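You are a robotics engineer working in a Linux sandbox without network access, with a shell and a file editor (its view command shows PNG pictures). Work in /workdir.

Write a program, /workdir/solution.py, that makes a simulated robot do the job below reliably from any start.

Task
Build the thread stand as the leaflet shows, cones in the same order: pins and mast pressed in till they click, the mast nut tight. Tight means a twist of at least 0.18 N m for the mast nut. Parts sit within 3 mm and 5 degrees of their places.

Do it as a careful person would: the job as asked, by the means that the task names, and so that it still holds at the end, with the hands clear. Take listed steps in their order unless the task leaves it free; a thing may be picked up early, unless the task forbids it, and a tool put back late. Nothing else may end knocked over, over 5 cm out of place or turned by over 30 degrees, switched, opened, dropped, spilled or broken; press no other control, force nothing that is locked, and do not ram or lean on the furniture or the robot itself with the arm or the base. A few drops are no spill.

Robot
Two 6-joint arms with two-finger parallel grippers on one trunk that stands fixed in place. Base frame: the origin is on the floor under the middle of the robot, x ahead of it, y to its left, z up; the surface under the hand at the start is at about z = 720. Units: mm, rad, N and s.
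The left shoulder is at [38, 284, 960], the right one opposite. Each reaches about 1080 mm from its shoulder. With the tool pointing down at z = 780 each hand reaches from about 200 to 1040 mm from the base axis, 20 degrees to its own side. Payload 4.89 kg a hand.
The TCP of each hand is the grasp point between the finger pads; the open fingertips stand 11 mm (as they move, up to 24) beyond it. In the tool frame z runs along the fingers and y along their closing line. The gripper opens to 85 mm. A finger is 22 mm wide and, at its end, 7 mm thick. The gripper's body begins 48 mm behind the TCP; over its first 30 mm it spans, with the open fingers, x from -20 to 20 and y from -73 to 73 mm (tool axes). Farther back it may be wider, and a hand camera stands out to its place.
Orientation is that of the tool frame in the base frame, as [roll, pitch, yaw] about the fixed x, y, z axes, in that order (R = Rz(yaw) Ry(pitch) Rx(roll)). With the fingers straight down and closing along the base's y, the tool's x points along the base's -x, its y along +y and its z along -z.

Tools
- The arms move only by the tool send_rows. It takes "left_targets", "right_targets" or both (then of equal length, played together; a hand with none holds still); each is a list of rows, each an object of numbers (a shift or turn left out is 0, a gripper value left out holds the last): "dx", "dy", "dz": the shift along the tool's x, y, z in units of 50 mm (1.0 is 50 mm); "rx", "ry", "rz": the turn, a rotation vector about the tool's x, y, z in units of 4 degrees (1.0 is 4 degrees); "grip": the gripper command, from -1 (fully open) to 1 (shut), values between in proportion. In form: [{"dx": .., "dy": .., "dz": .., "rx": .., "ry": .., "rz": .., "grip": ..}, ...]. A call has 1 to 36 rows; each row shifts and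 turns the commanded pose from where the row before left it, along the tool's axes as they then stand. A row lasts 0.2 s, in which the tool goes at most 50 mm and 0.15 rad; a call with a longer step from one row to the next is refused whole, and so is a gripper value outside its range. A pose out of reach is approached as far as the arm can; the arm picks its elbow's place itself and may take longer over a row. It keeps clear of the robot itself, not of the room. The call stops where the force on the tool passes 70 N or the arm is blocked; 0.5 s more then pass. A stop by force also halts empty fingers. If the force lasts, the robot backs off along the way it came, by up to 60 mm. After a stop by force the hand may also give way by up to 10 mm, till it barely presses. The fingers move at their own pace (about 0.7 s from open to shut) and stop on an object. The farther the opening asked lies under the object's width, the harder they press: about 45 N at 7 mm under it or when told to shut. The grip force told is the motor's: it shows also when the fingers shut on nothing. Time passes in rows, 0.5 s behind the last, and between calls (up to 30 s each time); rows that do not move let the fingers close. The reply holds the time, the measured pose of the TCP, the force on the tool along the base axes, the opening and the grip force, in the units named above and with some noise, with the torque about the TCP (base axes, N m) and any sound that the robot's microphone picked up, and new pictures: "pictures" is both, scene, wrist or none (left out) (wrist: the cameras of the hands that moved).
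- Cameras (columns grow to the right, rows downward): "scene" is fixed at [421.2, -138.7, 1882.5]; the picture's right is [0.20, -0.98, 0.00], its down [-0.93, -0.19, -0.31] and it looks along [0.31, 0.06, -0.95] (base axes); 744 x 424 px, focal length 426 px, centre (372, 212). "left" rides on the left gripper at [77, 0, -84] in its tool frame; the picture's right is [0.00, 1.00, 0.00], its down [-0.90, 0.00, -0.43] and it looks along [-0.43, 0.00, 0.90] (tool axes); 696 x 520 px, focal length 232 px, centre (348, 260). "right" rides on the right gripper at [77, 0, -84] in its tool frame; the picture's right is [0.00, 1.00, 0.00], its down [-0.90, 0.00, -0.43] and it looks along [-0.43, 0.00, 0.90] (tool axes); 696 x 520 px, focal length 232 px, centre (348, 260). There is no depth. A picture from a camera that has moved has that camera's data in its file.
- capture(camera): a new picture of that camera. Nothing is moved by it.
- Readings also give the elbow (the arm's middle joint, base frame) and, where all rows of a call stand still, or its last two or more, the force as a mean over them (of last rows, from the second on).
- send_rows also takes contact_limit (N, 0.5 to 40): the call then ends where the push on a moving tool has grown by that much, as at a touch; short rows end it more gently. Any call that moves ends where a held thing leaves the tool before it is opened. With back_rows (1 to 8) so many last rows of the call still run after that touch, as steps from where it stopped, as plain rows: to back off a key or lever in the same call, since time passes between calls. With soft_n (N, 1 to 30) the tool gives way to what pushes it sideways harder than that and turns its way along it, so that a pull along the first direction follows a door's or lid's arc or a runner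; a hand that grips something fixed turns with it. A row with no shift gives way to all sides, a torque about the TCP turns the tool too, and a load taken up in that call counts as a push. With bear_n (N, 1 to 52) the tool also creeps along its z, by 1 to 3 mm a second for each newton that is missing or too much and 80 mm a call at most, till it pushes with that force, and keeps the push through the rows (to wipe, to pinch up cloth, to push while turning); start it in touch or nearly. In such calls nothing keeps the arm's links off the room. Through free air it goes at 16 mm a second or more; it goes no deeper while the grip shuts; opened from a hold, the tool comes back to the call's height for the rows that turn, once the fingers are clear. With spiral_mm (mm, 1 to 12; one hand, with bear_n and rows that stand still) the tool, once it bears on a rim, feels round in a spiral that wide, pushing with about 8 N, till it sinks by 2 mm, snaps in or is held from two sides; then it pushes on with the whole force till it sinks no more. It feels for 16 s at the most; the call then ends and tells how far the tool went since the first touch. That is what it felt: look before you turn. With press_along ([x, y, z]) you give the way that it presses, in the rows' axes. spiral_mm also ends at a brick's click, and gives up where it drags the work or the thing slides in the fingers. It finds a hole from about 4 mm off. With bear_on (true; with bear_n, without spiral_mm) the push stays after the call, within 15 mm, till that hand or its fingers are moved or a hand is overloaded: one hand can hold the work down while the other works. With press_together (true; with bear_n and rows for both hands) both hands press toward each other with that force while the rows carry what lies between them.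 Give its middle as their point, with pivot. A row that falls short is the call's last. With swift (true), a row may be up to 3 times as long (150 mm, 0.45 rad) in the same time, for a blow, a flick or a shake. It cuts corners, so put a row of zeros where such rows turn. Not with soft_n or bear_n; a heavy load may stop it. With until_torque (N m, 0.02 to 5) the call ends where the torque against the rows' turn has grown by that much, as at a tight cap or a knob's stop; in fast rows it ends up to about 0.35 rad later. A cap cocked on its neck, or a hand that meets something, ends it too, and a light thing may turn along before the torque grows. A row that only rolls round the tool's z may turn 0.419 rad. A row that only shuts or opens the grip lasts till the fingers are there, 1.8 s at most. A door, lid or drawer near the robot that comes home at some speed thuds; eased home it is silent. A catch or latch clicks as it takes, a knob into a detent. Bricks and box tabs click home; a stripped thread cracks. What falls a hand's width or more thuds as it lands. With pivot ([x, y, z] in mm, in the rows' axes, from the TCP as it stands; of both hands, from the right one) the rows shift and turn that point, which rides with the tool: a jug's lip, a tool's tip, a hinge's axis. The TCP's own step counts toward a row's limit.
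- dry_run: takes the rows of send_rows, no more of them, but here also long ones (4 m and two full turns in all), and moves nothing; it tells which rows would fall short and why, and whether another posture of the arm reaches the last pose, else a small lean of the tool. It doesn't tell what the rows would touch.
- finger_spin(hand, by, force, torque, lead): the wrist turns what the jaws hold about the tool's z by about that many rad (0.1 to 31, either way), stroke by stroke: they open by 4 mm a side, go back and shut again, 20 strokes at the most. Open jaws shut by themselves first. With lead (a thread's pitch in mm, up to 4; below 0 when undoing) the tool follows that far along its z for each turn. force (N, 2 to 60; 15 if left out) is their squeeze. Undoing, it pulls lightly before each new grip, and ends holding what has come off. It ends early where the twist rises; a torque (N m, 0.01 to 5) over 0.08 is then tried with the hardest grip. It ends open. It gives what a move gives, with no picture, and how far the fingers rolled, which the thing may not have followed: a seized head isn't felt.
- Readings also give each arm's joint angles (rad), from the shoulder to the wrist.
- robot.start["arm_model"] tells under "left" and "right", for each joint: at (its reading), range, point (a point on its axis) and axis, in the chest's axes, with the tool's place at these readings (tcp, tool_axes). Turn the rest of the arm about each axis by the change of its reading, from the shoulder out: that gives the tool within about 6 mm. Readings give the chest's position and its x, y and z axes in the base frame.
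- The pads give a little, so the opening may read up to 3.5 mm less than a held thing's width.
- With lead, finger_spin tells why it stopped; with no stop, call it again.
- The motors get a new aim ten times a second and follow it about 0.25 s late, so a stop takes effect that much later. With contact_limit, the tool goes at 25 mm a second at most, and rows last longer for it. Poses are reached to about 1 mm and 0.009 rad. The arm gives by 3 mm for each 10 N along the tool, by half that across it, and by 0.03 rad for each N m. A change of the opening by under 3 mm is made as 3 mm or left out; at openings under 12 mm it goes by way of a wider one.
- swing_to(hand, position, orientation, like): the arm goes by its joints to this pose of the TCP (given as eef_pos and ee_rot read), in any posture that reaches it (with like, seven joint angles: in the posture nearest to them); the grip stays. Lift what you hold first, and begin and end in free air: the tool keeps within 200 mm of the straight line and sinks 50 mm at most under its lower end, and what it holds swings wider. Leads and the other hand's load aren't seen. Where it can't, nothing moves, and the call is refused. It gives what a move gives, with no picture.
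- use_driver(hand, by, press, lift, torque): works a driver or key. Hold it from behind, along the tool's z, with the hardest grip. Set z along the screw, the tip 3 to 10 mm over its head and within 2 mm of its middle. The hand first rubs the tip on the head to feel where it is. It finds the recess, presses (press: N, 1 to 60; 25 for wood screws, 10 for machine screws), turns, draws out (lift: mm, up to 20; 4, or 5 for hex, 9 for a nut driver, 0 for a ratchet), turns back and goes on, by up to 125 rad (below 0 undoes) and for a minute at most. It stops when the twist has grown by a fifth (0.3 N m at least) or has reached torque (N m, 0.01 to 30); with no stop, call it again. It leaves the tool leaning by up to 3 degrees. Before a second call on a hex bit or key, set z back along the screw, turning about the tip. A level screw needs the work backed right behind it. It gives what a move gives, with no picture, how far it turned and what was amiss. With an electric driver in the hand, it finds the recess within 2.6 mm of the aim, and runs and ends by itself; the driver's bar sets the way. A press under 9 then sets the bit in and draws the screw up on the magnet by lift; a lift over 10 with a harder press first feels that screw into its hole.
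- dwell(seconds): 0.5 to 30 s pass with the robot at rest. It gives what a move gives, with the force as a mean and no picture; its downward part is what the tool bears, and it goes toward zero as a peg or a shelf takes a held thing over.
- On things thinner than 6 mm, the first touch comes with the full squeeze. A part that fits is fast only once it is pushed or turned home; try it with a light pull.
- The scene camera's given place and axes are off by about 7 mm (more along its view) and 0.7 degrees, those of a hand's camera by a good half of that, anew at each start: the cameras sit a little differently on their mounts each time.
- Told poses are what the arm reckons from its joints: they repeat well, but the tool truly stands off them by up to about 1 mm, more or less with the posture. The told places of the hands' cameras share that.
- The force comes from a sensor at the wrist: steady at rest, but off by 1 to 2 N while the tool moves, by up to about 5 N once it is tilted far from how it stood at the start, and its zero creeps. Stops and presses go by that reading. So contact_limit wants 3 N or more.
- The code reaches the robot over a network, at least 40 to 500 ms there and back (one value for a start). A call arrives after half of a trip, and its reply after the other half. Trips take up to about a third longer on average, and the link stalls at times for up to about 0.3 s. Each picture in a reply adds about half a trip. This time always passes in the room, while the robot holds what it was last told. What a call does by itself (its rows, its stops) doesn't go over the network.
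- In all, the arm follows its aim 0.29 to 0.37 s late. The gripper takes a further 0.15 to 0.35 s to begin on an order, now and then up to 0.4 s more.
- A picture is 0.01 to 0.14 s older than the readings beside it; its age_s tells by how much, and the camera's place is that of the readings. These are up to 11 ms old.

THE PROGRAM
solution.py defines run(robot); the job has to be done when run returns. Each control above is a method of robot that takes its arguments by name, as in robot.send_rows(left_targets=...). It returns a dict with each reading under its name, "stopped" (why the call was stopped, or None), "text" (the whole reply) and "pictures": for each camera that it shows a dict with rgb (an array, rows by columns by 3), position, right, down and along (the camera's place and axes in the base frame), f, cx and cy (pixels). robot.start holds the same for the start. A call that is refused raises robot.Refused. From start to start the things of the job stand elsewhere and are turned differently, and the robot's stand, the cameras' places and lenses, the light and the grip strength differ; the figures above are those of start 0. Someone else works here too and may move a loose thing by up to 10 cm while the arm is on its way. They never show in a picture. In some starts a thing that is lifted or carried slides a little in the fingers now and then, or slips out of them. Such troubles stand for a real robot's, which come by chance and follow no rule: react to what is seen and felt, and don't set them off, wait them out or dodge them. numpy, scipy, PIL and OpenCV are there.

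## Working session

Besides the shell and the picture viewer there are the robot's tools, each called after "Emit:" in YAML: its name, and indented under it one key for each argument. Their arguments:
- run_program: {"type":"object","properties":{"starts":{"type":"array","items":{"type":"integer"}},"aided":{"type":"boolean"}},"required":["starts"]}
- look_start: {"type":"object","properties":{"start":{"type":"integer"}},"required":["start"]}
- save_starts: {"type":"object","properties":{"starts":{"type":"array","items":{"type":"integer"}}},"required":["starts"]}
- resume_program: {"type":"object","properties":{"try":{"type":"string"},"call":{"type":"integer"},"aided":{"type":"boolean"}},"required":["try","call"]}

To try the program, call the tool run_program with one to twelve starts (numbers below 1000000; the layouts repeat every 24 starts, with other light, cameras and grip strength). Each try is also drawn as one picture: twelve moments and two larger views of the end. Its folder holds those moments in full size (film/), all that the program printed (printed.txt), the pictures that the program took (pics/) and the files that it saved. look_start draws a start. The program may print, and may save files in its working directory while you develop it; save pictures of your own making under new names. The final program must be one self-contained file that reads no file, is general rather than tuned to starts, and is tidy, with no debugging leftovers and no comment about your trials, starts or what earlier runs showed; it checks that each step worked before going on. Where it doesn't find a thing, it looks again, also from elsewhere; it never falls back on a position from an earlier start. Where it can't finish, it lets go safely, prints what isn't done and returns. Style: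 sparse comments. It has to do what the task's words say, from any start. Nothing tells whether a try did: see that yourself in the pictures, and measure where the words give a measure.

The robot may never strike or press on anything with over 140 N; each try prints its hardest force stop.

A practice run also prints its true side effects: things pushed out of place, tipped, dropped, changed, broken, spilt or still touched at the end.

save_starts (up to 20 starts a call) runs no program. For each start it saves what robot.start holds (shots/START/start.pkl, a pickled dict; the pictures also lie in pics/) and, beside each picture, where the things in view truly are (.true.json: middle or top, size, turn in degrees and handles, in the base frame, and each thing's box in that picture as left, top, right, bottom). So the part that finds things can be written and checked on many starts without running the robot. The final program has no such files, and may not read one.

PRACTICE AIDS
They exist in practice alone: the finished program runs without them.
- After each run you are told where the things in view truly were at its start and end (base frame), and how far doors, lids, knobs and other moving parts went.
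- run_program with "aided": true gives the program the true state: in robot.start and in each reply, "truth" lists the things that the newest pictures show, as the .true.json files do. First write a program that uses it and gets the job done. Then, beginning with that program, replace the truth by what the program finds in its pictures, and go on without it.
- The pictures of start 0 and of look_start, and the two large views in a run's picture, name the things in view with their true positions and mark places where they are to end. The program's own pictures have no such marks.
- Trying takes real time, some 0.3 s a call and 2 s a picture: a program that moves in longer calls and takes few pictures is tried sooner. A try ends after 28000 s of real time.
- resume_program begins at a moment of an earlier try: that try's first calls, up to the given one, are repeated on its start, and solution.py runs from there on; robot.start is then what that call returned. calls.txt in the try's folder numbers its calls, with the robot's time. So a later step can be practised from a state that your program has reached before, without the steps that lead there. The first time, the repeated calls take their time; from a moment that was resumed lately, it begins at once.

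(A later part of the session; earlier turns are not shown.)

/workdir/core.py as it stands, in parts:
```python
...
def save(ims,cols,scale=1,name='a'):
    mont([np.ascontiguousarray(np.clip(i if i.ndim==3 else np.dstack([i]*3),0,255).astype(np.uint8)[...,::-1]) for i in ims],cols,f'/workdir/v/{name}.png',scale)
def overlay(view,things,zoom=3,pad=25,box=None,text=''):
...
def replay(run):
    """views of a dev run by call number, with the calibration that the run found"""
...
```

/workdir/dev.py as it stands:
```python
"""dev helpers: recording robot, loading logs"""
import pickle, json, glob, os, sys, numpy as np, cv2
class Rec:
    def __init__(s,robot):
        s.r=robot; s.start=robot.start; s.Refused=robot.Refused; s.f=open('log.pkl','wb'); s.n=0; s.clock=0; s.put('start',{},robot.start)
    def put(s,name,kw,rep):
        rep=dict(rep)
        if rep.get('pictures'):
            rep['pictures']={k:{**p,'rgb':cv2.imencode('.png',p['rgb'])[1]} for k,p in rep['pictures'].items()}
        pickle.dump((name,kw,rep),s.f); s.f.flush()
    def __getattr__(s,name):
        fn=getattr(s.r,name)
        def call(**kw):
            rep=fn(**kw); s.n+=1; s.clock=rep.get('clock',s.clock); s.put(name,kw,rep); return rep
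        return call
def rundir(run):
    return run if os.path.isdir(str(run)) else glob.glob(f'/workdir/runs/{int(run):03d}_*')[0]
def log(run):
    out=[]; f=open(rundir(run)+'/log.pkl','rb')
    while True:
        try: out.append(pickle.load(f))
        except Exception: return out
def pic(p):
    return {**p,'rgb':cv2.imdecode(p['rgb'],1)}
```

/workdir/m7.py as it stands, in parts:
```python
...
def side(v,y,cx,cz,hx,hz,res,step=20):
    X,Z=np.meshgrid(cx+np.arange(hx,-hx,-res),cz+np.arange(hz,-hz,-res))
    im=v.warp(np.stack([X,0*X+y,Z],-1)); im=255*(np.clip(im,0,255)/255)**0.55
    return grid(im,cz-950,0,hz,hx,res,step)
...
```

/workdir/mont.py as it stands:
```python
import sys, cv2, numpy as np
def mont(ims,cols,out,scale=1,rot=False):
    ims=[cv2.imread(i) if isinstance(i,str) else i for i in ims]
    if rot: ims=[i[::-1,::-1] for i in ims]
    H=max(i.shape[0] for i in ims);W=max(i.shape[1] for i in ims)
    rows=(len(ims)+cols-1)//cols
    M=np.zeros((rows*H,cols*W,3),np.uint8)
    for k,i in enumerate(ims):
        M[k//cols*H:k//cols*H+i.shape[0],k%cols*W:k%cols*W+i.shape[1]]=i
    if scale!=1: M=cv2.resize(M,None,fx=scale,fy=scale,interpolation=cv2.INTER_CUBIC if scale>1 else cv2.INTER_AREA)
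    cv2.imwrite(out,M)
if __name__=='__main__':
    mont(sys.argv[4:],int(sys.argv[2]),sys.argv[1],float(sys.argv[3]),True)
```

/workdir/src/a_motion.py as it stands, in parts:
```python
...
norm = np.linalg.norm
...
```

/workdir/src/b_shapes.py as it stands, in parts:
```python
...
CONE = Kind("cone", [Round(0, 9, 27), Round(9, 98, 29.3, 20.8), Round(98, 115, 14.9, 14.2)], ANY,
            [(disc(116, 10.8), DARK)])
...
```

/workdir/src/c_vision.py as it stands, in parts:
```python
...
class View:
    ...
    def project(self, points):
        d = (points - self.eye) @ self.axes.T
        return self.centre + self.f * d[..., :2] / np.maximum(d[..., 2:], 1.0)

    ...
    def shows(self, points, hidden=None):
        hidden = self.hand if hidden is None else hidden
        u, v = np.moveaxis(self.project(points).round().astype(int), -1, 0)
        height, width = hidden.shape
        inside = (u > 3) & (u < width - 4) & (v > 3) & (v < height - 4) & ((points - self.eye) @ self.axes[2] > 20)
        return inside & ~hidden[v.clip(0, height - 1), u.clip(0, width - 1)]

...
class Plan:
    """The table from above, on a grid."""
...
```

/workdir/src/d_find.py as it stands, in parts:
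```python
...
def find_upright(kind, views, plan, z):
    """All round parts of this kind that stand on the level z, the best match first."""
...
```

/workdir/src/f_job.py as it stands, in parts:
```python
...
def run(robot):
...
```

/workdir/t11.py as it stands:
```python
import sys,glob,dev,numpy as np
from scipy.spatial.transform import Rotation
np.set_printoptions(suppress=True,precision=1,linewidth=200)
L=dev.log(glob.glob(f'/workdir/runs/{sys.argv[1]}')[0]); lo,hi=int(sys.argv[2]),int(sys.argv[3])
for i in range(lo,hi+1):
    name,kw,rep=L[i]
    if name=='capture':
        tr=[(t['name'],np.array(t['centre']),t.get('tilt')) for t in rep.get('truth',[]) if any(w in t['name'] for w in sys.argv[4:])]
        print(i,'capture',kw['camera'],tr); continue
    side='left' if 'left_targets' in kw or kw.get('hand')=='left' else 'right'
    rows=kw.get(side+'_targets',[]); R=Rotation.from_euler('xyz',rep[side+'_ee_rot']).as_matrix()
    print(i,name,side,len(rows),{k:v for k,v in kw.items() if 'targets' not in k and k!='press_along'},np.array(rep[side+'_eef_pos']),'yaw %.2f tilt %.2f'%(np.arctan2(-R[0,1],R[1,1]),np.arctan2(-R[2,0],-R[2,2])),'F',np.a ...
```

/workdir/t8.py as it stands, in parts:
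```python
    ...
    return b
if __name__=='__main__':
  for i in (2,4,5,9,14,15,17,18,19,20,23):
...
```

```bash
cd /workdir && cat > t12.py <<'EOF'
import sys,glob,dev,re,numpy as np
from scipy.spatial.transform import Rotation
np.set_printoptions(suppress=True,precision=1,linewidth=200)
for d in sorted(glob.glob(f'/workdir/runs/{sys.argv[1]}*')):
    L=dev.log(d); notes=[l.split() for l in open(d+'/notes.txt')]
    print('==',d)
    for n in notes:
        if n[2]!='grasp': continue
        i=int(n[0]); side='left' if 'left' in n else 'right'; name=n[n.index(side)-1]
        out=[]; ref=None; sq=[]; rep0=L[i][2]; last=rep0
        for j in range(i+1,min(i+14,len(L))):
            nm,kw,rep=L[j]
            if nm!='capture':
                if side+'_targets' not in kw: continue
                if any('grip' in r for r in kw[side+'_targets']): break
                last=rep; sq.append((rep[side+'_grip_width'],rep[side+'_gripper_force'])); continue
            if kw['camera']!=side: continue
            p=np.array(last[side+'_eef_pos']); R=Rotation.from_euler('xyz',last[side+'_ee_rot']).as_matrix()
            c=[t for t in rep.get('truth',[]) if name in t['name']]
            if not c: continue
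            t=min(c,key=lambda t:np.linalg.norm(np.array(t['centre'])-p)); loc=R.T@(np.array(t['centre'])-p)
            if np.linalg.norm(loc)>120: continue
            if ref is None: ref=loc
            out.append((loc-ref,t.get('tilt')))
        big=any(np.linalg.norm(o[0])>2.2 or (o[1] or 0)>2 for o in out); sq=np.array(sq).reshape(-1,2)
        odd=len(sq) and (sq[:,1].min()<0.7*rep0[side+'_gripper_force'] or abs(sq[:,0]-rep0[side+'_grip_width']).max()>1)
        if big or odd: print(i,name,side,'hold',rep0[side+'_grip_width'],rep0[side+'_gripper_force'],[(o[0].round(1).tolist(),o[1]) for o in out[1:]],sq.tolist() if odd else '')
EOF
python t12.py 017 | cut -c1-330
```

```text
== /workdir/runs/017_start49
== /workdir/runs/017_start50
== /workdir/runs/017_start51
81 pin right hold 9.9 40.8 [] [[9.9, 41.1], [0.0, 33.0], [0.0, 32.7]]
184 pad right hold 49.6 4.8 [([0.6, -0.8, 0.0], 1), ([-0.0, 0.1, 1.1], 1)] [[49.3, 3.8], [49.3, 3.3], [49.3, 4.3], [49.3, 4.2], [49.3, 3.4], [49.6, 4.2], [49.6, 3.9], [49.3, 4.2], [49.6, 4.2]]
== /workdir/runs/017_start52
== /workdir/runs/017_start53
170 pad right hold 49.6 4.9 [([0.3, 1.0, 0.6], 1), ([-0.4, 0.1, 0.7], 1)] [[49.6, 4.5], [49.6, 4.2], [49.6, 4.1], [49.6, 4.7], [49.6, 3.2]]Traceback (most recent call last):
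  File "/workdir/t12.py", line 8, in <module>
    if n[2]!='grasp': continue
       ~^^^
IndexError: list index out of range
```

```bash
cd /workdir && sed -i "s/if n\[2\]!='grasp'/if len(n)<3 or n[2]!='grasp'/" t12.py && python t12.py 017 | cut -c1-330; python - <<'EOF'
import dev
L=dev.log('/workdir/runs/017_start57')
for i in range(74,80):
    n,kw,rep=L[i]; print(i,n,kw if n=='capture' else '',rep.get('right_grip_width'),rep.get('right_gripper_force'),rep.get('right_eef_pos'),[(t['name'],t['centre'],t.get('tilt')) for t in rep.get('truth',[]) if 'pin' in t['name']])
print(L[78][2]['truth'][0])
EOF
```

```text
== /workdir/runs/017_start49
== /workdir/runs/017_start50
== /workdir/runs/017_start51
81 pin right hold 9.9 40.8 [] [[9.9, 41.1], [0.0, 33.0], [0.0, 32.7]]
184 pad right hold 49.6 4.8 [([0.6, -0.8, 0.0], 1), ([-0.0, 0.1, 1.1], 1)] [[49.3, 3.8], [49.3, 3.3], [49.3, 4.3], [49.3, 4.2], [49.3, 3.4], [49.6, 4.2], [49.6, 3.9], [49.3, 4.2], [49.6, 4.2]]
== /workdir/runs/017_start52
== /workdir/runs/017_start53
170 pad right hold 49.6 4.9 [([0.3, 1.0, 0.6], 1), ([-0.4, 0.1, 0.7], 1)] [[49.6, 4.5], [49.6, 4.2], [49.6, 4.1], [49.6, 4.7], [49.6, 3.2]]
== /workdir/runs/017_start57
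75 pin right hold 10.0 51.4 [([0.8, 0.1, 16.9], 1)] [[10.0, 12.2], [9.6, 50.7]]
255 pad right hold 51.2 16.7 [([-0.6, -0.4, 1.0], 0), ([-0.8, -0.1, 0.9], 0)] [[48.8, 5.3], [48.8, 5.5], [48.8, 5.1], [48.8, 5.1], [48.8, 5.6], [48.8, 4.7], [48.8, 5.1], [48.8, 5.5]]
319 holder left hold 23.1 50.6 [([0.7, -0.6, 0.5], 0), ([0.8, -0.4, -0.4], 0)] [[23.1, 51.3], [22.8, 50.2], [22.8, 51.1], [22.8, 51.0], [22.8, 50.9], [22.8, 51.0], [22.8, 50.8], [22.8, 50.3], [22.0, 50.5]]
== /workdir/runs/017_start61
102 pin right hold 9.5 37.8 [([0.7, 0.3, 0.9], 0)] [[9.5, 38.2], [9.5, 38.1], [0.0, 31.0], [0.0, 30.7]]
184 pin right hold 10.0 37.9 [([-55.2, 36.6, 47.2], 1)] 
227 pad right hold 49.2 4.2 [([0.2, 0.5, 1.7], 0), ([0.8, -0.6, 1.5], 0)] [[49.2, 3.7], [48.8, 2.7], [48.8, 3.4], [48.8, 2.7], [48.8, 2.6], [48.8, 3.2], [48.8, 3.2], [48.8, 2.5]]
506 mast right hold 18.0 38.1 [] [[4.8, 0.1], [4.8, 0.0]]
546 mast right hold 18.0 38.1 [([0.2, 0.7, -0.2], 4), ([-0.7, 0.3, -0.4], 4)] 
579 guide right hold 22.0 37.7 [([-0.4, 0.0, 2.5], 1)] 
602 nut right hold 28.0 37.6 [([0.7, 0.3, 0.1], 0)] [[28.0, 37.6], [28.0, 37.8], [28.0, 37.6], [28.0, 37.7], [28.0, 37.7], [28.0, 38.2], [41.2, 0.1]]
== /workdir/runs/017_start64
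127 pin right hold 10.1 44.0 [] [[10.1, 43.7], [0.0, 35.3], [0.0, 35.0]]
187 pin right hold 10.1 43.6 [] 
223 pad right hold 50.0 4.5 [([-0.2, 1.4, 20.1], 0)] [[48.7, 0.5], [48.1, 0.1]]
== /workdir/runs/017_start66
271 pad left hold 51.7 2.3 [([-0.5, 0.2, -0.8], 0)] [[48.1, 3.6], [48.1, 3.0]]
559 nut left hold 27.9 50.1 [] [[27.9, 49.9], [27.9, 49.5], [27.9, 48.9], [27.9, 49.8], [27.9, 49.5], [27.9, 49.6], [42.4, 0.0]]
== /workdir/runs/017_start67
227 pad right hold 48.8 3.4 [([-1.1, -0.1, -1.0], 0), ([-1.0, -0.2, 0.7], 0)] [[48.8, 3.1], [48.8, 2.9], [48.8, 2.5], [48.8, 3.0], [48.8, 3.0], [48.8, 2.5], [48.8, 3.0], [48.8, 2.2], [48.8, 2.9]]
== /workdir/runs/017_start68
60 nut right hold 27.2 39.9 [] [[27.2, 39.9], [14.0, 0.1], [14.0, 0.0]]
100 nut right hold 27.6 39.5 [] [[27.6, 40.0], [14.0, 0.1], [14.0, 0.1]]
464 cone left hold 29.3 39.3 [] [[29.3, 40.0], [16.4, 0.0], [16.4, 0.1]]
== /workdir/runs/017_start71
74 send_rows  29.6 0.1 [874.8, -286.0, 798.7] [('spool pin', [870.0, -196.0, 771.0], 0), ('spool pin', [872.0, -241.0, 771.0], 0), ('spool pin', [874.0, -286.0, 771.0], 0)]
75 send_rows  10.0 51.4 [874.8, -285.9, 797.6] [('spool pin', [870.0, -196.0, 771.0], 0), ('spool pin', [872.0, -241.0, 771.0], 0), ('spool pin', [875.0, -286.0, 771.0], 0)]
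76 capture {'camera': 'right'} None None None [('spool pin', [870.0, -196.0, 771.0], 0), ('spool pin', [872.0, -241.0, 771.0], 0), ('spool pin', [875.0, -286.0, 771.0], 0)]
77 send_rows  10.0 12.2 [875.1, -286.7, 842.5] [('spool pin', [870.0, -196.0, 771.0], 0), ('spool pin', [872.0, -241.0, 771.0], 0), ('spool pin', [875.0, -286.0, 799.0], 1)]
78 capture {'camera': 'right'} None None None [('spool pin', [870.0, -196.0, 771.0], 0), ('spool pin', [872.0, -241.0, 771.0], 0), ('spool pin', [875.0, -286.0, 799.0], 1)]
79 capture {'camera': 'scene'} None None None [('spool pin', [870.0, -196.0, 771.0], 0), ('spool pin', [872.0, -241.0, 771.0], 0), ('spool pin', [875.0, -286.0, 799.0], 1)]
{'name': 'felt pad', 'centre': [600.0, -201.0, 741.0], 'size': [56.0, 56.0, 7.0], 'yaw': -13.0, 'tilt': 0, 'foot_top_z': [738.0, 745.0]}
```

```bash
cd /workdir && cat > t13.py <<'EOF'
from core import *
def show(run,calls,xyz,half=70):
    L,view,z=replay(run); ims=[]
    for i in calls:
        if L[i][0]!='capture' or L[i][1]['camera']=='scene': continue
        v=view(i)
        if not v.shows(np.array(xyz,float)): continue
        c=v.project(np.array(xyz,float)); h=half*v.f/norm(v.eye-xyz)
        ims.append(overlay(v,[],300,box=(*c,h),text=f'{run[-2:]} #{i} d{norm(v.eye-xyz):.0f}'))
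    return ims
ims=show('017_start51',range(84,112),(831,33,743))[:4]+show('017_start61',range(107,135),(946,-132,725))[:4]+show('017_start57',range(85,116),(580,-442,725))[:3]+show('017_start64',range(130,160),(797,8,743))[:4]+show('017_start68',range(467,495),(1030,81,744),90)[:4]
save(ims,5)
EOF
python t13.py
```

```text
(no output)
```

View /workdir/v/a.png

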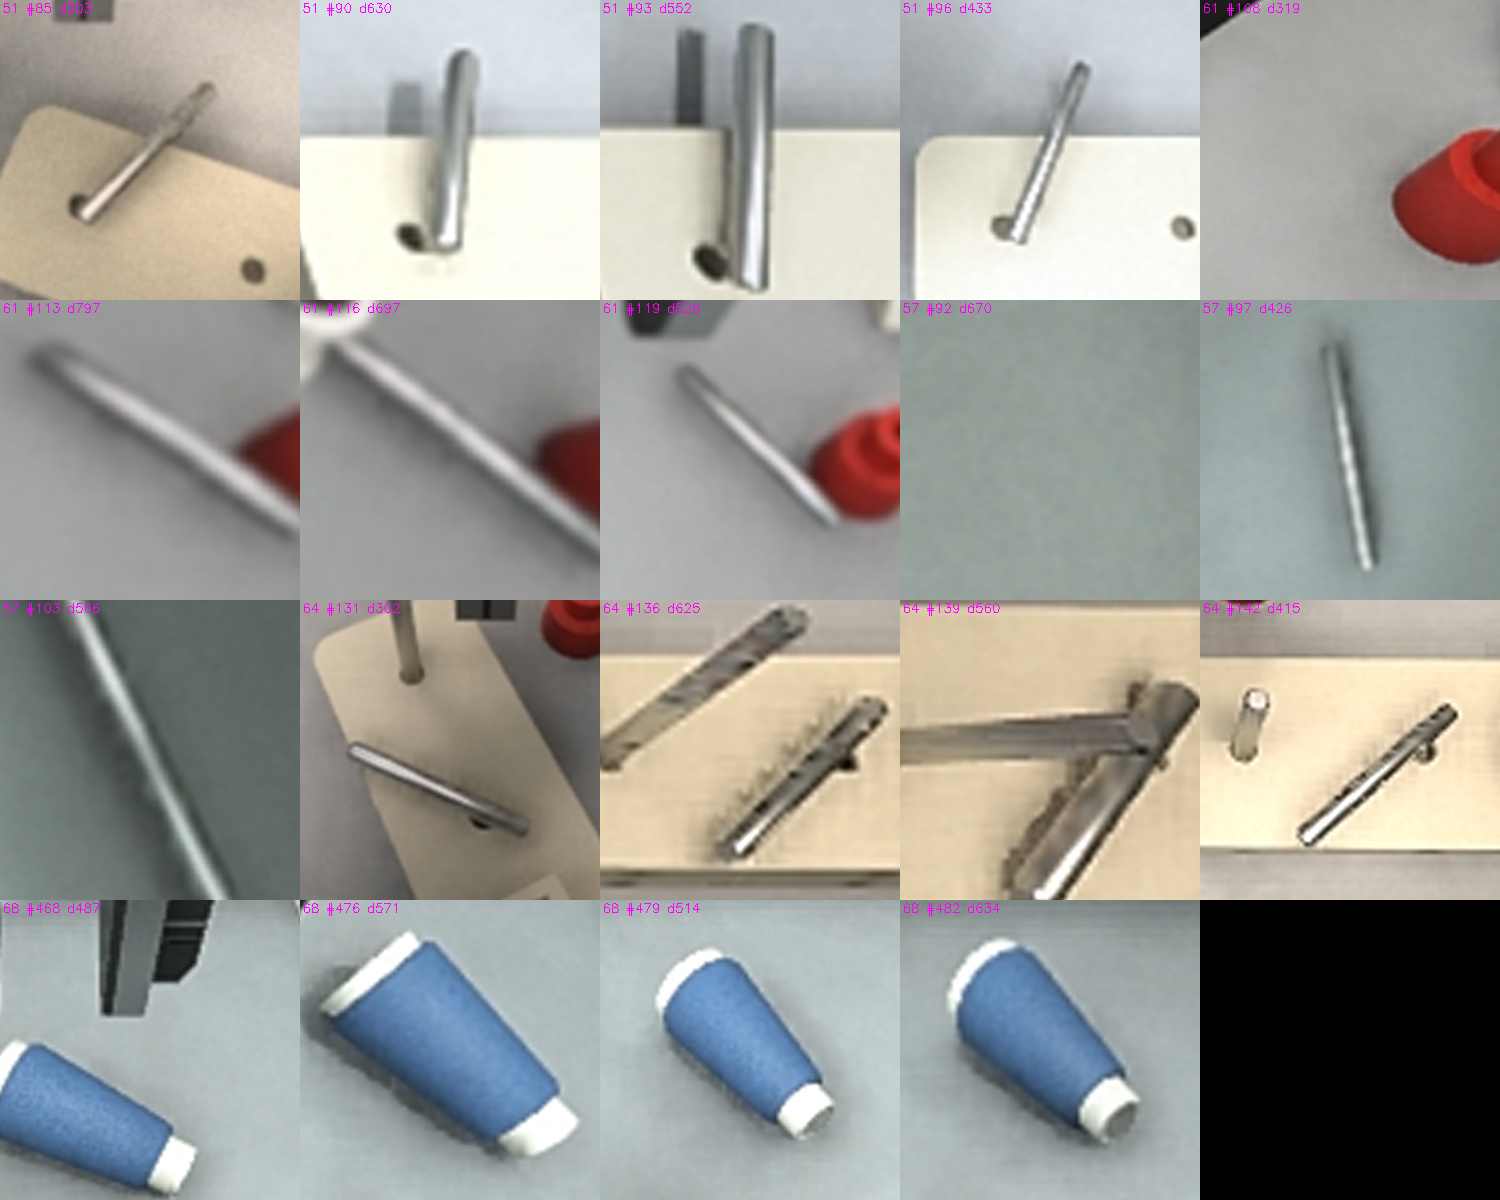

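```bash
cd /workdir && cat > t13.py <<'EOF'
from core import *
def show(run,calls,xyz,half=70,S=300,dmax=1e9):
    L,view,z=replay(run); ims=[]
    for i in calls:
        if i>=len(L) or L[i][0]!='capture' or L[i][1]['camera']=='scene': continue
        v=view(i)
        if not v.shows(np.array(xyz,float)) or norm(v.eye-xyz)>dmax: continue
        c=v.project(np.array(xyz,float)); h=half*v.f/norm(v.eye-xyz)
        ims.append(overlay(v,[],S,box=(*c,h),text=f'{run[-2:]} #{i} d{norm(v.eye-xyz):.0f}'))
    return ims
if __name__=='__main__':
    ims=show('017_start51',range(84,222),(831,33,743),60,480,240)[:3]+show('017_start64',range(130,260),(797,8,743),60,480,240)[:3]
    save(ims,3)
EOF
python t13.py; awk '$1>=128 && $1<165' runs/017_start50/notes.txt | cut -c1-200;  awk '$1>=385 && $1<412' runs/017_start66/notes.txt | cut -c1-200; awk '$1>=365 && $1<395' runs/017_start68/notes.txt | cut -c1-200; awk '$1>=180 && $1<215' runs/017_start64/notes.txt | cut -c1-200
```

```text
129 t210 verify pin [0.3 0.3 0. ] 0.81
129 t210 ==== pin 2.19 right 135
132 t217 locate rack [-0.2  0.5  0. ] 0.04 0.86
134 t219 locate rack [0.  0.1 0. ] 0.07 0.93
137 t225 grasp pin right [ 922.4 -342.1  800.6   -1.2    0.3] [-0.1  0.8  0.6] 10.00 46.00 [ 0.5  0.5 -0.1]
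141 t232 locate base [0.2 0.4 0. ] 0.50 0.84
143 t234 locate base [-0.1  0.2  0. ] 0.31 0.85
143 t234 load pin [1.3 0.  0. ] 0.67 [ 0.1 -0.  -1.1] 31.23 0.73 10.00
149 t240 lower [ 0.1 -0.4 22.8] [1.2 0.7 0.6] 0
150 t258 spiral [-3.3 -1.5 21.2] [-2.1 -1.7  8.8] None .0001, 1.0]]
151 t259 lower [-2.3 -1.1 21. ] [ 0.   0.9 -0.7] 0
151 t259 TROUBLE the pin stuck 21 mm over its place
153 t262 locate base [-0.2 -0.2  0. ] -0.36 0.86
155 t264 locate base [0.2 0.1 0. ] 0.33 0.84
155 t264 load pin [-1.1  0.  -0. ] 0.79 [-9.  -0.   3.1] 28.36 0.88 10.00
158 t267 lower [ 0.3  0.2 20.2] [0.1 1.5 0.8] 0
159 t284 spiral [-4.  -0.7 18.8] [ 8.  -4.9  9. ] None 1.0]]
160 t286 lower [-3.2 -1.3 18.8] [ 0.4  0.8 -0.1] 0
160 t286 TROUBLE the pin stuck 19 mm over its place
162 t288 locate base [-0.9 -0.   0. ] 0.34 0.85
164 t290 locate base [-0.  -0.1  0. ] -0.21 0.88
164 t290 load pin [ 1.1 -0.  -0. ] 0.82 [-1.4 -0.  -0.8] 16.87 0.88 10.00
385 t660 locate holder [-0.4  0.2  0. ] 0.00 1.00
388 t666 grasp holder left [942.2  42.5 772.6  -0.2   0.3] [0.6 0.6 0.5] 22.50 49.70 [ 1.8 -0.3  1.3]
392 t671 locate base [-0.2 -1.6  0. ] -0.08 0.96
394 t673 locate base [-0.   0.3  0. ] -0.03 0.98
394 t673 load holder [ 2.3  0.  -0. ] 0.96 [ 3.   0.  -0.2] -1.01 0.96 22.50
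396 t676 lower [ 0.6 -0.1 70.5] [0.7 0.5 3.1] 0
397 t694 spiral [ 6.1 -2.  70.4] [1.  0.8 9.5] None 1.0]]
399 t696 lower [ 6.1 -2.4 70.4] [0.5 0.8 2.5] 0
399 t696 TROUBLE the holder stuck 70 mm over its place
401 t698 locate base [ 0.1 -0.2  0. ] 0.03 0.90
403 t699 locate base [0.  0.1 0. ] -0.06 0.98
403 t699 load holder [ 1.9 -0.  -0. ] 0.97 [ 2.7  0.  -0.6] 0.10 0.97 22.50
405 t703 lower [ 0.6  0.  70.3] [1.1 1.1 3.5] 0
406 t725 spiral [ 1.2  1.4 -0.8] [0.3 0.3 3.9] stopped in row 3 (left hand): it sank and bears again, or is held from two sides; the commanded pose is now the measured one 1.0]] stopped in row 3 (left
409 t728 verify holder [ 1.5 -0.2  0. ] 0.68
409 t728 ==== blue cone 0.01 left 55
367 t588 grasp holder left [636.9 329.6 769.9   0.5   0. ] [-0.1 -0.2  0.7] 23.70 40.20 [ 1.1 -0.3  0.8]
371 t594 locate base [-0.1 -0.3  0. ] -0.01 1.00
373 t595 locate base [-0.  -0.2  0. ] -0.12 1.00
373 t595 load holder [ 0. -0. -0.] 0.94 [ 0.9 -0.  -1.1] -0.27 0.92 23.70
376 t599 lower [ 0.4 -0.  70.5] [ 1.3 -0.5  1.3] 0
377 t616 spiral [ 6.  -1.9 70.4] [0.8 0.9 8.1] None 1.0]]
380 t619 lower [ 4.5 -2.7 70.7] [ 1.2 -0.3  1.5] 0
380 t619 TROUBLE the holder stuck 71 mm over its place
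382 t621 locate base [-0.2  0.1  0. ] 0.08 1.00
384 t622 locate base [ 0.2 -0.1  0. ] -0.00 0.98
384 t622 load holder [ 0.1  0.  -0. ] 0.88 [ 0.8 -0.  -1.5] 1.34 0.86 23.70
386 t625 lower [ 0.2 -0.2 70.6] [0.4 0.5 1.8] 0
387 t642 spiral [ 1.6  1.6 -0.8] [ 0.5 -0.5  2.9] stopped in row 3 (left hand): it sank and bears again, or is held from two sides; the commanded pose is now the measured one .0001, 1.0]] stopped in r
390 t644 verify holder [0.8 1.6 0. ] 0.69
390 t644 ==== holder 0.80 left -135
393 t651 locate holder [0.1 0.3 0. ] 0.00 0.99
182 t339 locate rack [-0.4  0.5  0. ] 0.30 0.98
184 t341 locate rack [-0.2 -0.2  0. ] -0.17 0.95
187 t347 grasp pin right [ 922.8 -420.   800.9   -1.1    0.3] [ 0.8 -0.3 -0.4] 10.10 43.60 [-0.6 -0.8  0.4]
191 t353 locate base [-0.4  0.1  0. ] -0.18 0.80
193 t355 locate base [-0.6 -0.4  0. ] -0.03 0.84
193 t355 load pin [ 0.7  0.  -0. ] 1.00 [ 3.7  0.  -4.2] 7.47 1.00 10.10
199 t362 lower [-0.9  0.5 22. ] [ 0.3 -0.9 -0.1] 0
200 t370 spiral [-4.4  0.9 11.9] [-0.7 -0.3 -0.6] stopped in row 3 (right hand): it sank and bears again, or is held from two sides; the commanded pose is now the measured one topped in row 3 (right h
201 t371 lower [-4.4  0.8 11.9] [-0.9 -0.2 -0.1] 0
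201 t371 TROUBLE the pin stuck 12 mm over its place
203 t373 locate base [0.5 0.2 0. ] 0.02 0.80
205 t375 locate base [-0.3 -0.   0. ] -0.07 0.84
205 t375 load pin [-1. -0. -0.] 0.94 [ 2.5 -0.  -3.6] 10.05 0.90 10.10
211 t382 lower [-0.1 -0.2  4.2] [ 0.2 -0.6 -5.9] 0
212 t385 push [795.1 -28.2 800.5] [-1.  -0.7 -0.6] True
```

View /workdir/v/a.png

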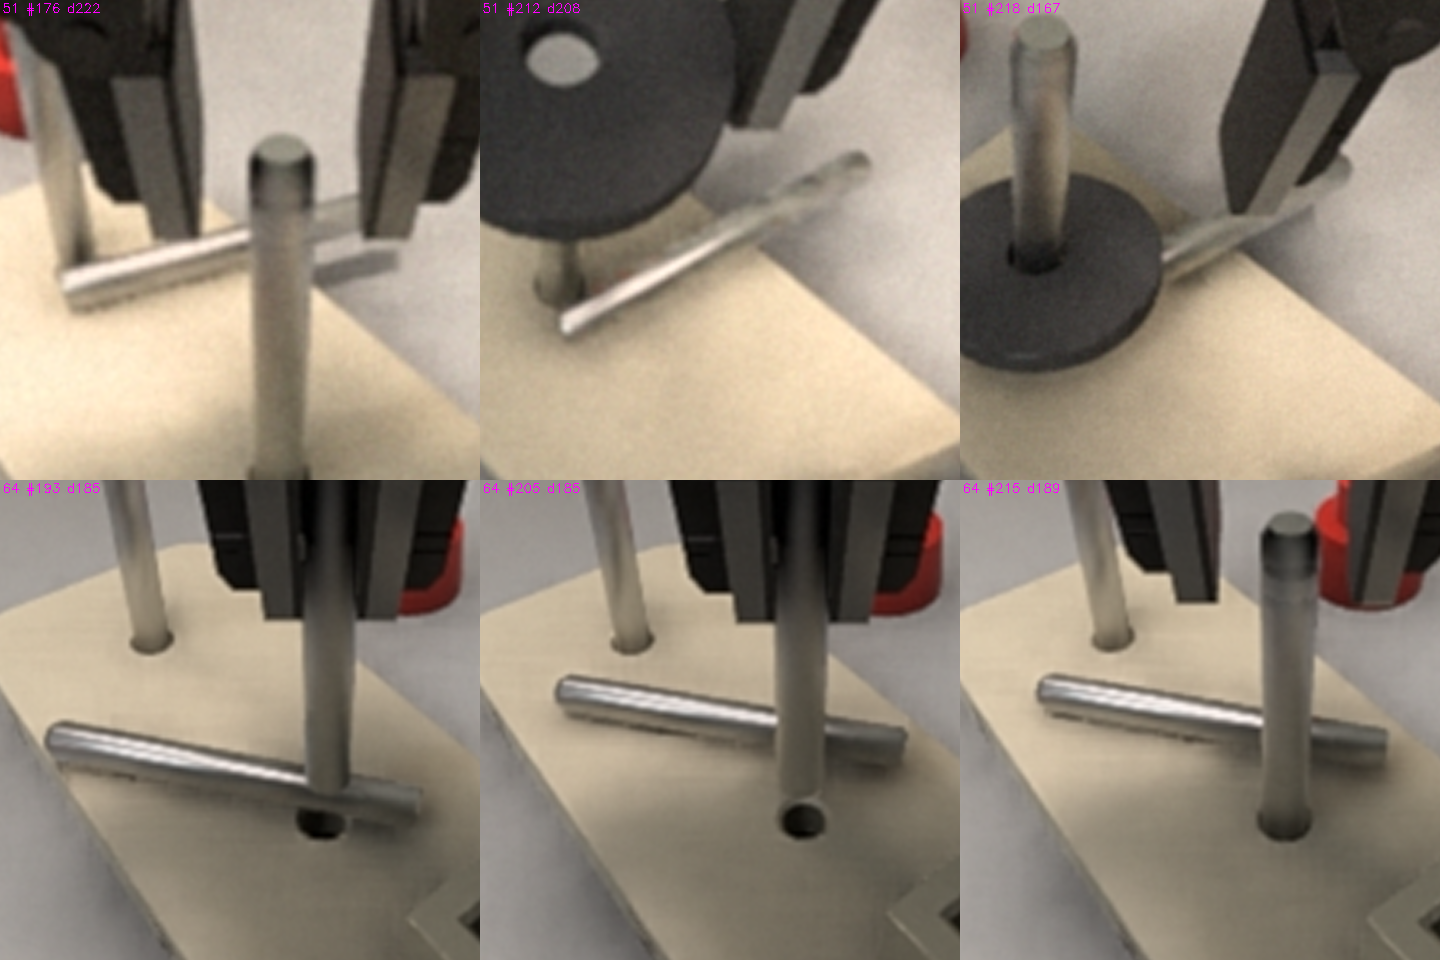

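```bash
cd /workdir && cat > t14.py <<'EOF'
from core import *
def inhand(run,calls,S=380):
    L,view,z=replay(run); ims=[]
    for i in calls:
        v=view(i); p,R=v.tool; c=v.project(p+R[:,2]*10)
        ims.append(overlay(v,[],S,box=(*c,110),text=f'{run[-2:]} #{i}'))
    return ims
if __name__=='__main__':
    save(inhand('017_start50',[138,141,143,155,164,176])+inhand('017_start57',[76,78]),4)
EOF
python t14.py; python t11.py 017_start50 136 151 pin
```

```text
136 send_rows right 2 {'contact_limit': 6} [ 922.2 -341.3  801. ] yaw -1.18 tilt 0.35 F [ 0.7  0.7 -0.1] w 30.4 0.1  []
137 send_rows right 1 {} [ 922.3 -341.3  801.2] yaw -1.18 tilt 0.35 F [ 0.5  0.5 -0.1] w 10.0 46.0  []
138 capture right [('spool pin', array([797., 125., 771.]), 1), ('spool pin', array([797.,  15., 771.]), 0), ('spool pin', array([797., -65., 771.]), 0)]
139 send_rows right 1 {} [ 921.8 -342.   844.9] yaw -1.18 tilt 0.35 F [0.1 0.5 0.2] w 10.0 45.5  []
140 send_rows right 17 {} [794.3 203.  945.1] yaw 0.49 tilt 0.34 F [-1.3  1.6 -1. ] w 10.0 45.8  []
141 capture right [('spool pin', array([797., 125., 771.]), 1), ('spool pin', array([797.,  15., 771.]), 0), ('spool pin', array([797., -65., 771.]), 0)]
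142 send_rows right 4 {} [792.5 202.2 828.1] yaw 0.49 tilt 0.35 F [-1.   2.   4.2] w 10.0 45.9  []
143 capture right [('spool pin', array([797., 125., 771.]), 1), ('spool pin', array([797.,  15., 771.]), 0), ('spool pin', array([797., -65., 771.]), 0)]
144 send_rows right 1 {} [792.2 202.7 823.8] yaw 0.49 tilt 0.36 F [-1.2  1.2  9.1] w 10.0 45.2  ['heard: snap']
145 send_rows right 1 {} [791.4 203.  824. ] yaw 0.49 tilt 0.36 F [0.4 1.2 9.4] w 10.0 45.8  []
146 send_rows right 1 {} [791.4 203.  823.9] yaw 0.49 tilt 0.36 F [0.  1.2 9.1] w 10.0 45.6  []
147 send_rows right 1 {} [791.3 203.  823.9] yaw 0.49 tilt 0.36 F [0.3 1.1 9.5] w 10.0 45.1  []
148 send_rows right 1 {} [791.  203.  823.9] yaw 0.49 tilt 0.36 F [0.7 1.2 9.4] w 10.0 46.2  []
149 send_rows right 1 {'contact_limit': 5} [790.8 203.1 824. ] yaw 0.48 tilt 0.35 F [1.2 0.7 0.6] w 10.0 45.9 ght hand): the force on the tool changed by as much as was a []
150 send_rows right 3 {'bear_n': 9, 'spiral_mm': 5} [788.  202.2 822.4] yaw 0.50 tilt 0.35 F [-2.1 -1.7  8.8] w 10.0 46.1  []
151 send_rows right 1 {'contact_limit': 5} [788.4 202.4 822.2] yaw 0.50 tilt 0.35 F [ 0.   0.9 -0.7] w 10.0 45.5 ght hand): the force on the tool changed by as much as was a []Traceback (most recent call last):
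  File "/workdir/t14.py", line 9, in <module>
    save(inhand('017_start50',[138,141,143,155,164,176])+inhand('017_start57',[76,78]),4)
         ~~~~~~^^^^^^^^^^^^^^^^^^^^^^^^^^^^^^^^^^^^^^^^^
  File "/workdir/t14.py", line 5, in inhand
    v=view(i); p,R=v.tool; c=v.project(p+R[:,2]*10)
  File "/workdir/core.py", line 69, in view
    p,a=lazy[i]; a.camera_fix,a.table,a.table_colour=cal[a.side]; a.calibrated=True
        ~~~~^^^
KeyError: 176
```

View /workdir/v/a.png

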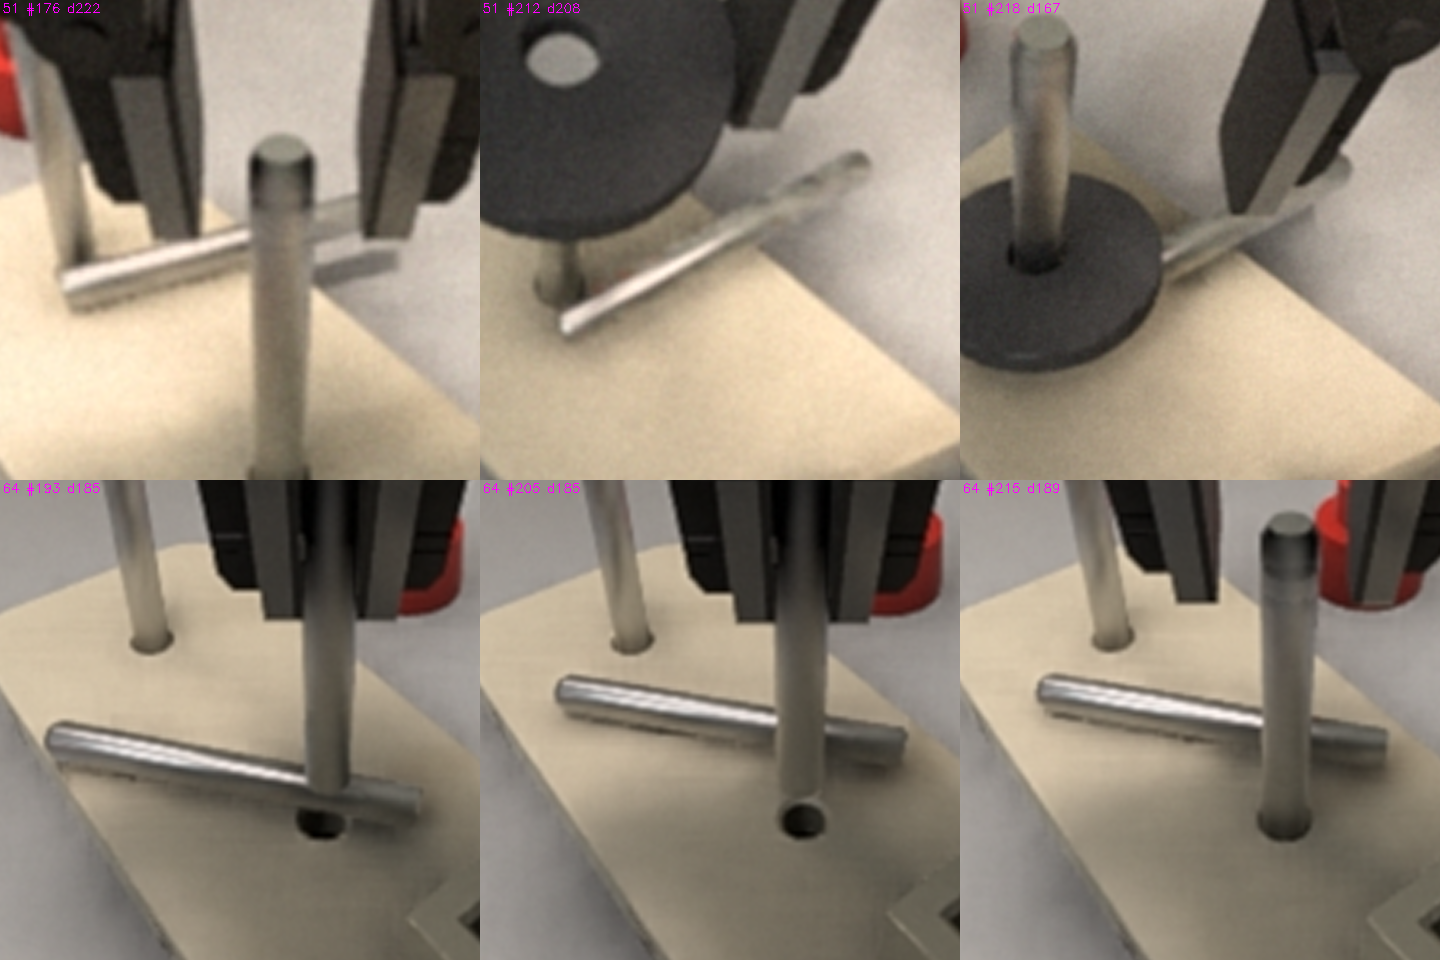

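```bash
cd /workdir && sed -i 's/\[138,141,143,155,164,176\]/[138,141,143,153,155,164]/' t14.py && python t14.py
```

```text
(no output)
```

View /workdir/v/a.png

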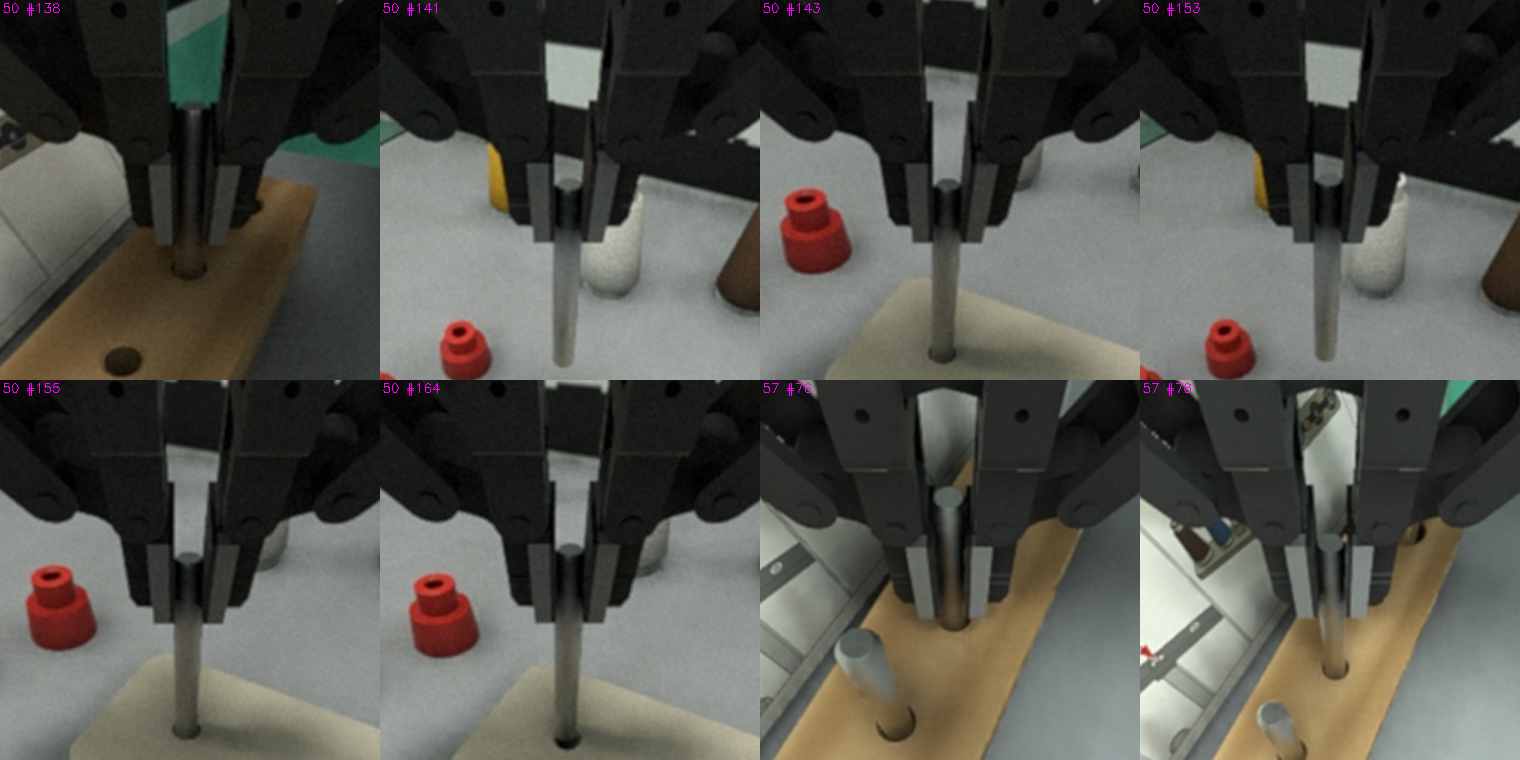

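```bash
cd /workdir
cat > t15.py <<'EOF'
from core import *
for d in sorted(glob.glob('/workdir/runs/017*')):
    L=dev.log(d); seen=[]
    first=[t for t in L[0][2]['truth']]
    # things that appear on the table away from any start place and away from base row
    odd={}
    for i,(n,kw,rep) in enumerate(L):
        for t in rep.get('truth',[]):
            c=np.array(t['centre'])
            same=[f for f in first if f['name']==t['name']]
            if same and 'pin' not in t['name'] and min(norm(c-f['centre']) for f in same)>6 and min(abs(c[2]-f['centre'][2]) for f in same)<1.5 and 'pad' not in t['name']:
                odd.setdefault((t['name'],tuple((c//20).astype(int))),(i,c))
    print(d[-2:],[(k[0],v[0],v[1]) for k,v in odd.items()][:5])
for run,xy in (('017_start61',(1070,-42)),('017_start67',(1067,115))):
    L,view,z=replay(run); ids=[i for i in range(1,80) if L[i][0]=='capture']
    vs=[view(i) for i in ids]; top=np.r_[xy,z+116]
    print(run,[(i,v.arm.side[0],v.tool[0].round(),bool(v.shows(top))) for i,v in zip(ids,vs) if v.tool[0][2]>1000])
    vs=[v for v in vs if v.tool[0][2]>1000 and v.width>80]
    print([(round(m,2),t.p.round(),t.colour) for m,t in find_upright(CONE,vs,Plan(),z)])
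    print([l for l in open(f'runs/{run}/notes.txt') if 'stock' in l][0])
EOF
python t15.py
```

```text
49 [('thread guide', 410, array([590., -87., 743.])), ('thread guide', 413, array([ 474., -236.,  743.]))]
50 []
51 []
52 []
53 []
57 []
61 []
64 []
66 []
67 []
68 [('thread guide', 558, array([697.,  54., 743.]))]
71 []
017_start61 [(4, 'l', array([ 639.,  430., 1060.]), False), (7, 'l', array([ 859.,  400., 1062.]), True), (10, 'l', array([ 790.,   89., 1059.]), True), (13, 'l', array([ 619.,   90., 1060.]), False), (30, 'r', array([ 641., -429., 1060.]), False), (33, 'r', array([ 861., -399., 1058.]), True), (36, 'r', array([ 790.,  -90., 1061.]), True), (39, 'r', array([ 620.,  -90., 1060.]), True), (56, 'l', array([ 860.,  560., 1058.]), False), (59, 'l', array([ 850.,  230., 1060.]), False), (62, 'l', array([ 500.,  229., 1060.]), False), (66, 'r', array([ 861., -559., 1059.]), True), (69, 'r', array([ 850., -230., 1058.]), False), (72, 'r', array([ 500., -230., 1059.]), False)]
[(0.84, array([953., 159., 719.]), 'brown'), (0.79, array([982., 356., 719.]), 'yellow'), (0.55, array([947.,  23., 719.]), 'white')]
52 t79 stock [('base', array([ 797., -130.])), ('rack', array([ 941., -423.])), ('pin', array([ 943., -328.])), ('pin', array([ 942., -373.])), ('pin', array([ 941., -418.])), ('pin', array([ 941., -463.])), ('mast', array([ 940., -513.])), ('leaflet', array([1003., -408.])), ('pad', array([ 840., -425.])), ('pad', array([ 751., -510.])), ('pad', array([ 836., -514.])), ('pad', array([ 754., -421.])), ('nut', array([ 662., -301.])), ('yellow cone', array([983., 356.])), ('brown cone', array([952., 158.])), ('white cone', array([950.,  22.])), ('holder', array([ 932., -172.])), ('holder', array([869., 324.])), ('holder', array([791., 163.])), ('holder', array([914.,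 241.])), ('guide', array([690., -56.])), ('cradle', array([690., -56.]))]

017_start67 [(4, 'l', array([ 640.,  430., 1060.]), False), (7, 'l', array([ 859.,  400., 1060.]), True), (10, 'l', array([ 791.,   90., 1060.]), True), (13, 'l', array([ 620.,   90., 1060.]), False), (30, 'r', array([ 640., -430., 1060.]), False), (33, 'r', array([ 860., -400., 1060.]), True), (36, 'r', array([ 790.,  -90., 1060.]), False), (39, 'r', array([ 620.,  -90., 1060.]), True), (56, 'l', array([ 860.,  561., 1061.]), True), (59, 'l', array([ 850.,  231., 1061.]), True), (62, 'l', array([ 501.,  230., 1061.]), False), (66, 'r', array([ 860., -560., 1060.]), False), (69, 'r', array([ 851., -230., 1060.]), True), (72, 'r', array([ 499., -229., 1060.]), False)]
[(1.0, array([865.,  93., 721.]), 'yellow'), (0.99, array([649., 240., 721.]), 'blue'), (0.69, array([970.,  33., 721.]), 'white'), (0.57, array([1003., -377.,  721.]), 'white'), (0.51, array([1009., -325.,  721.]), 'white')]
52 t83 stock [('base', array([747., -81.])), ('rack', array([ 896., -288.])), ('pin', array([ 898., -193.])), ('pin', array([ 897., -238.])), ('pin', array([ 896., -283.])), ('pin', array([ 896., -328.])), ('mast', array([ 895., -378.])), ('leaflet', array([ 943., -351.])), ('pad', array([ 694., -347.])), ('pad', array([ 777., -328.])), ('pad', array([ 797., -415.])), ('pad', array([ 713., -434.])), ('nut', array([ 541., -336.])), ('blue cone', array([649., 240.])), ('yellow cone', array([865.,  92.])), ('white cone', array([970.,  33.])), ('holder', array([632., 352.])), ('holder', array([776., 199.])), ('holder', array([933., 321.])), ('holder', array([950., -77.])), ('guide', array([660.,  28.])), ('cradle', array([660.,  28.]))]
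```

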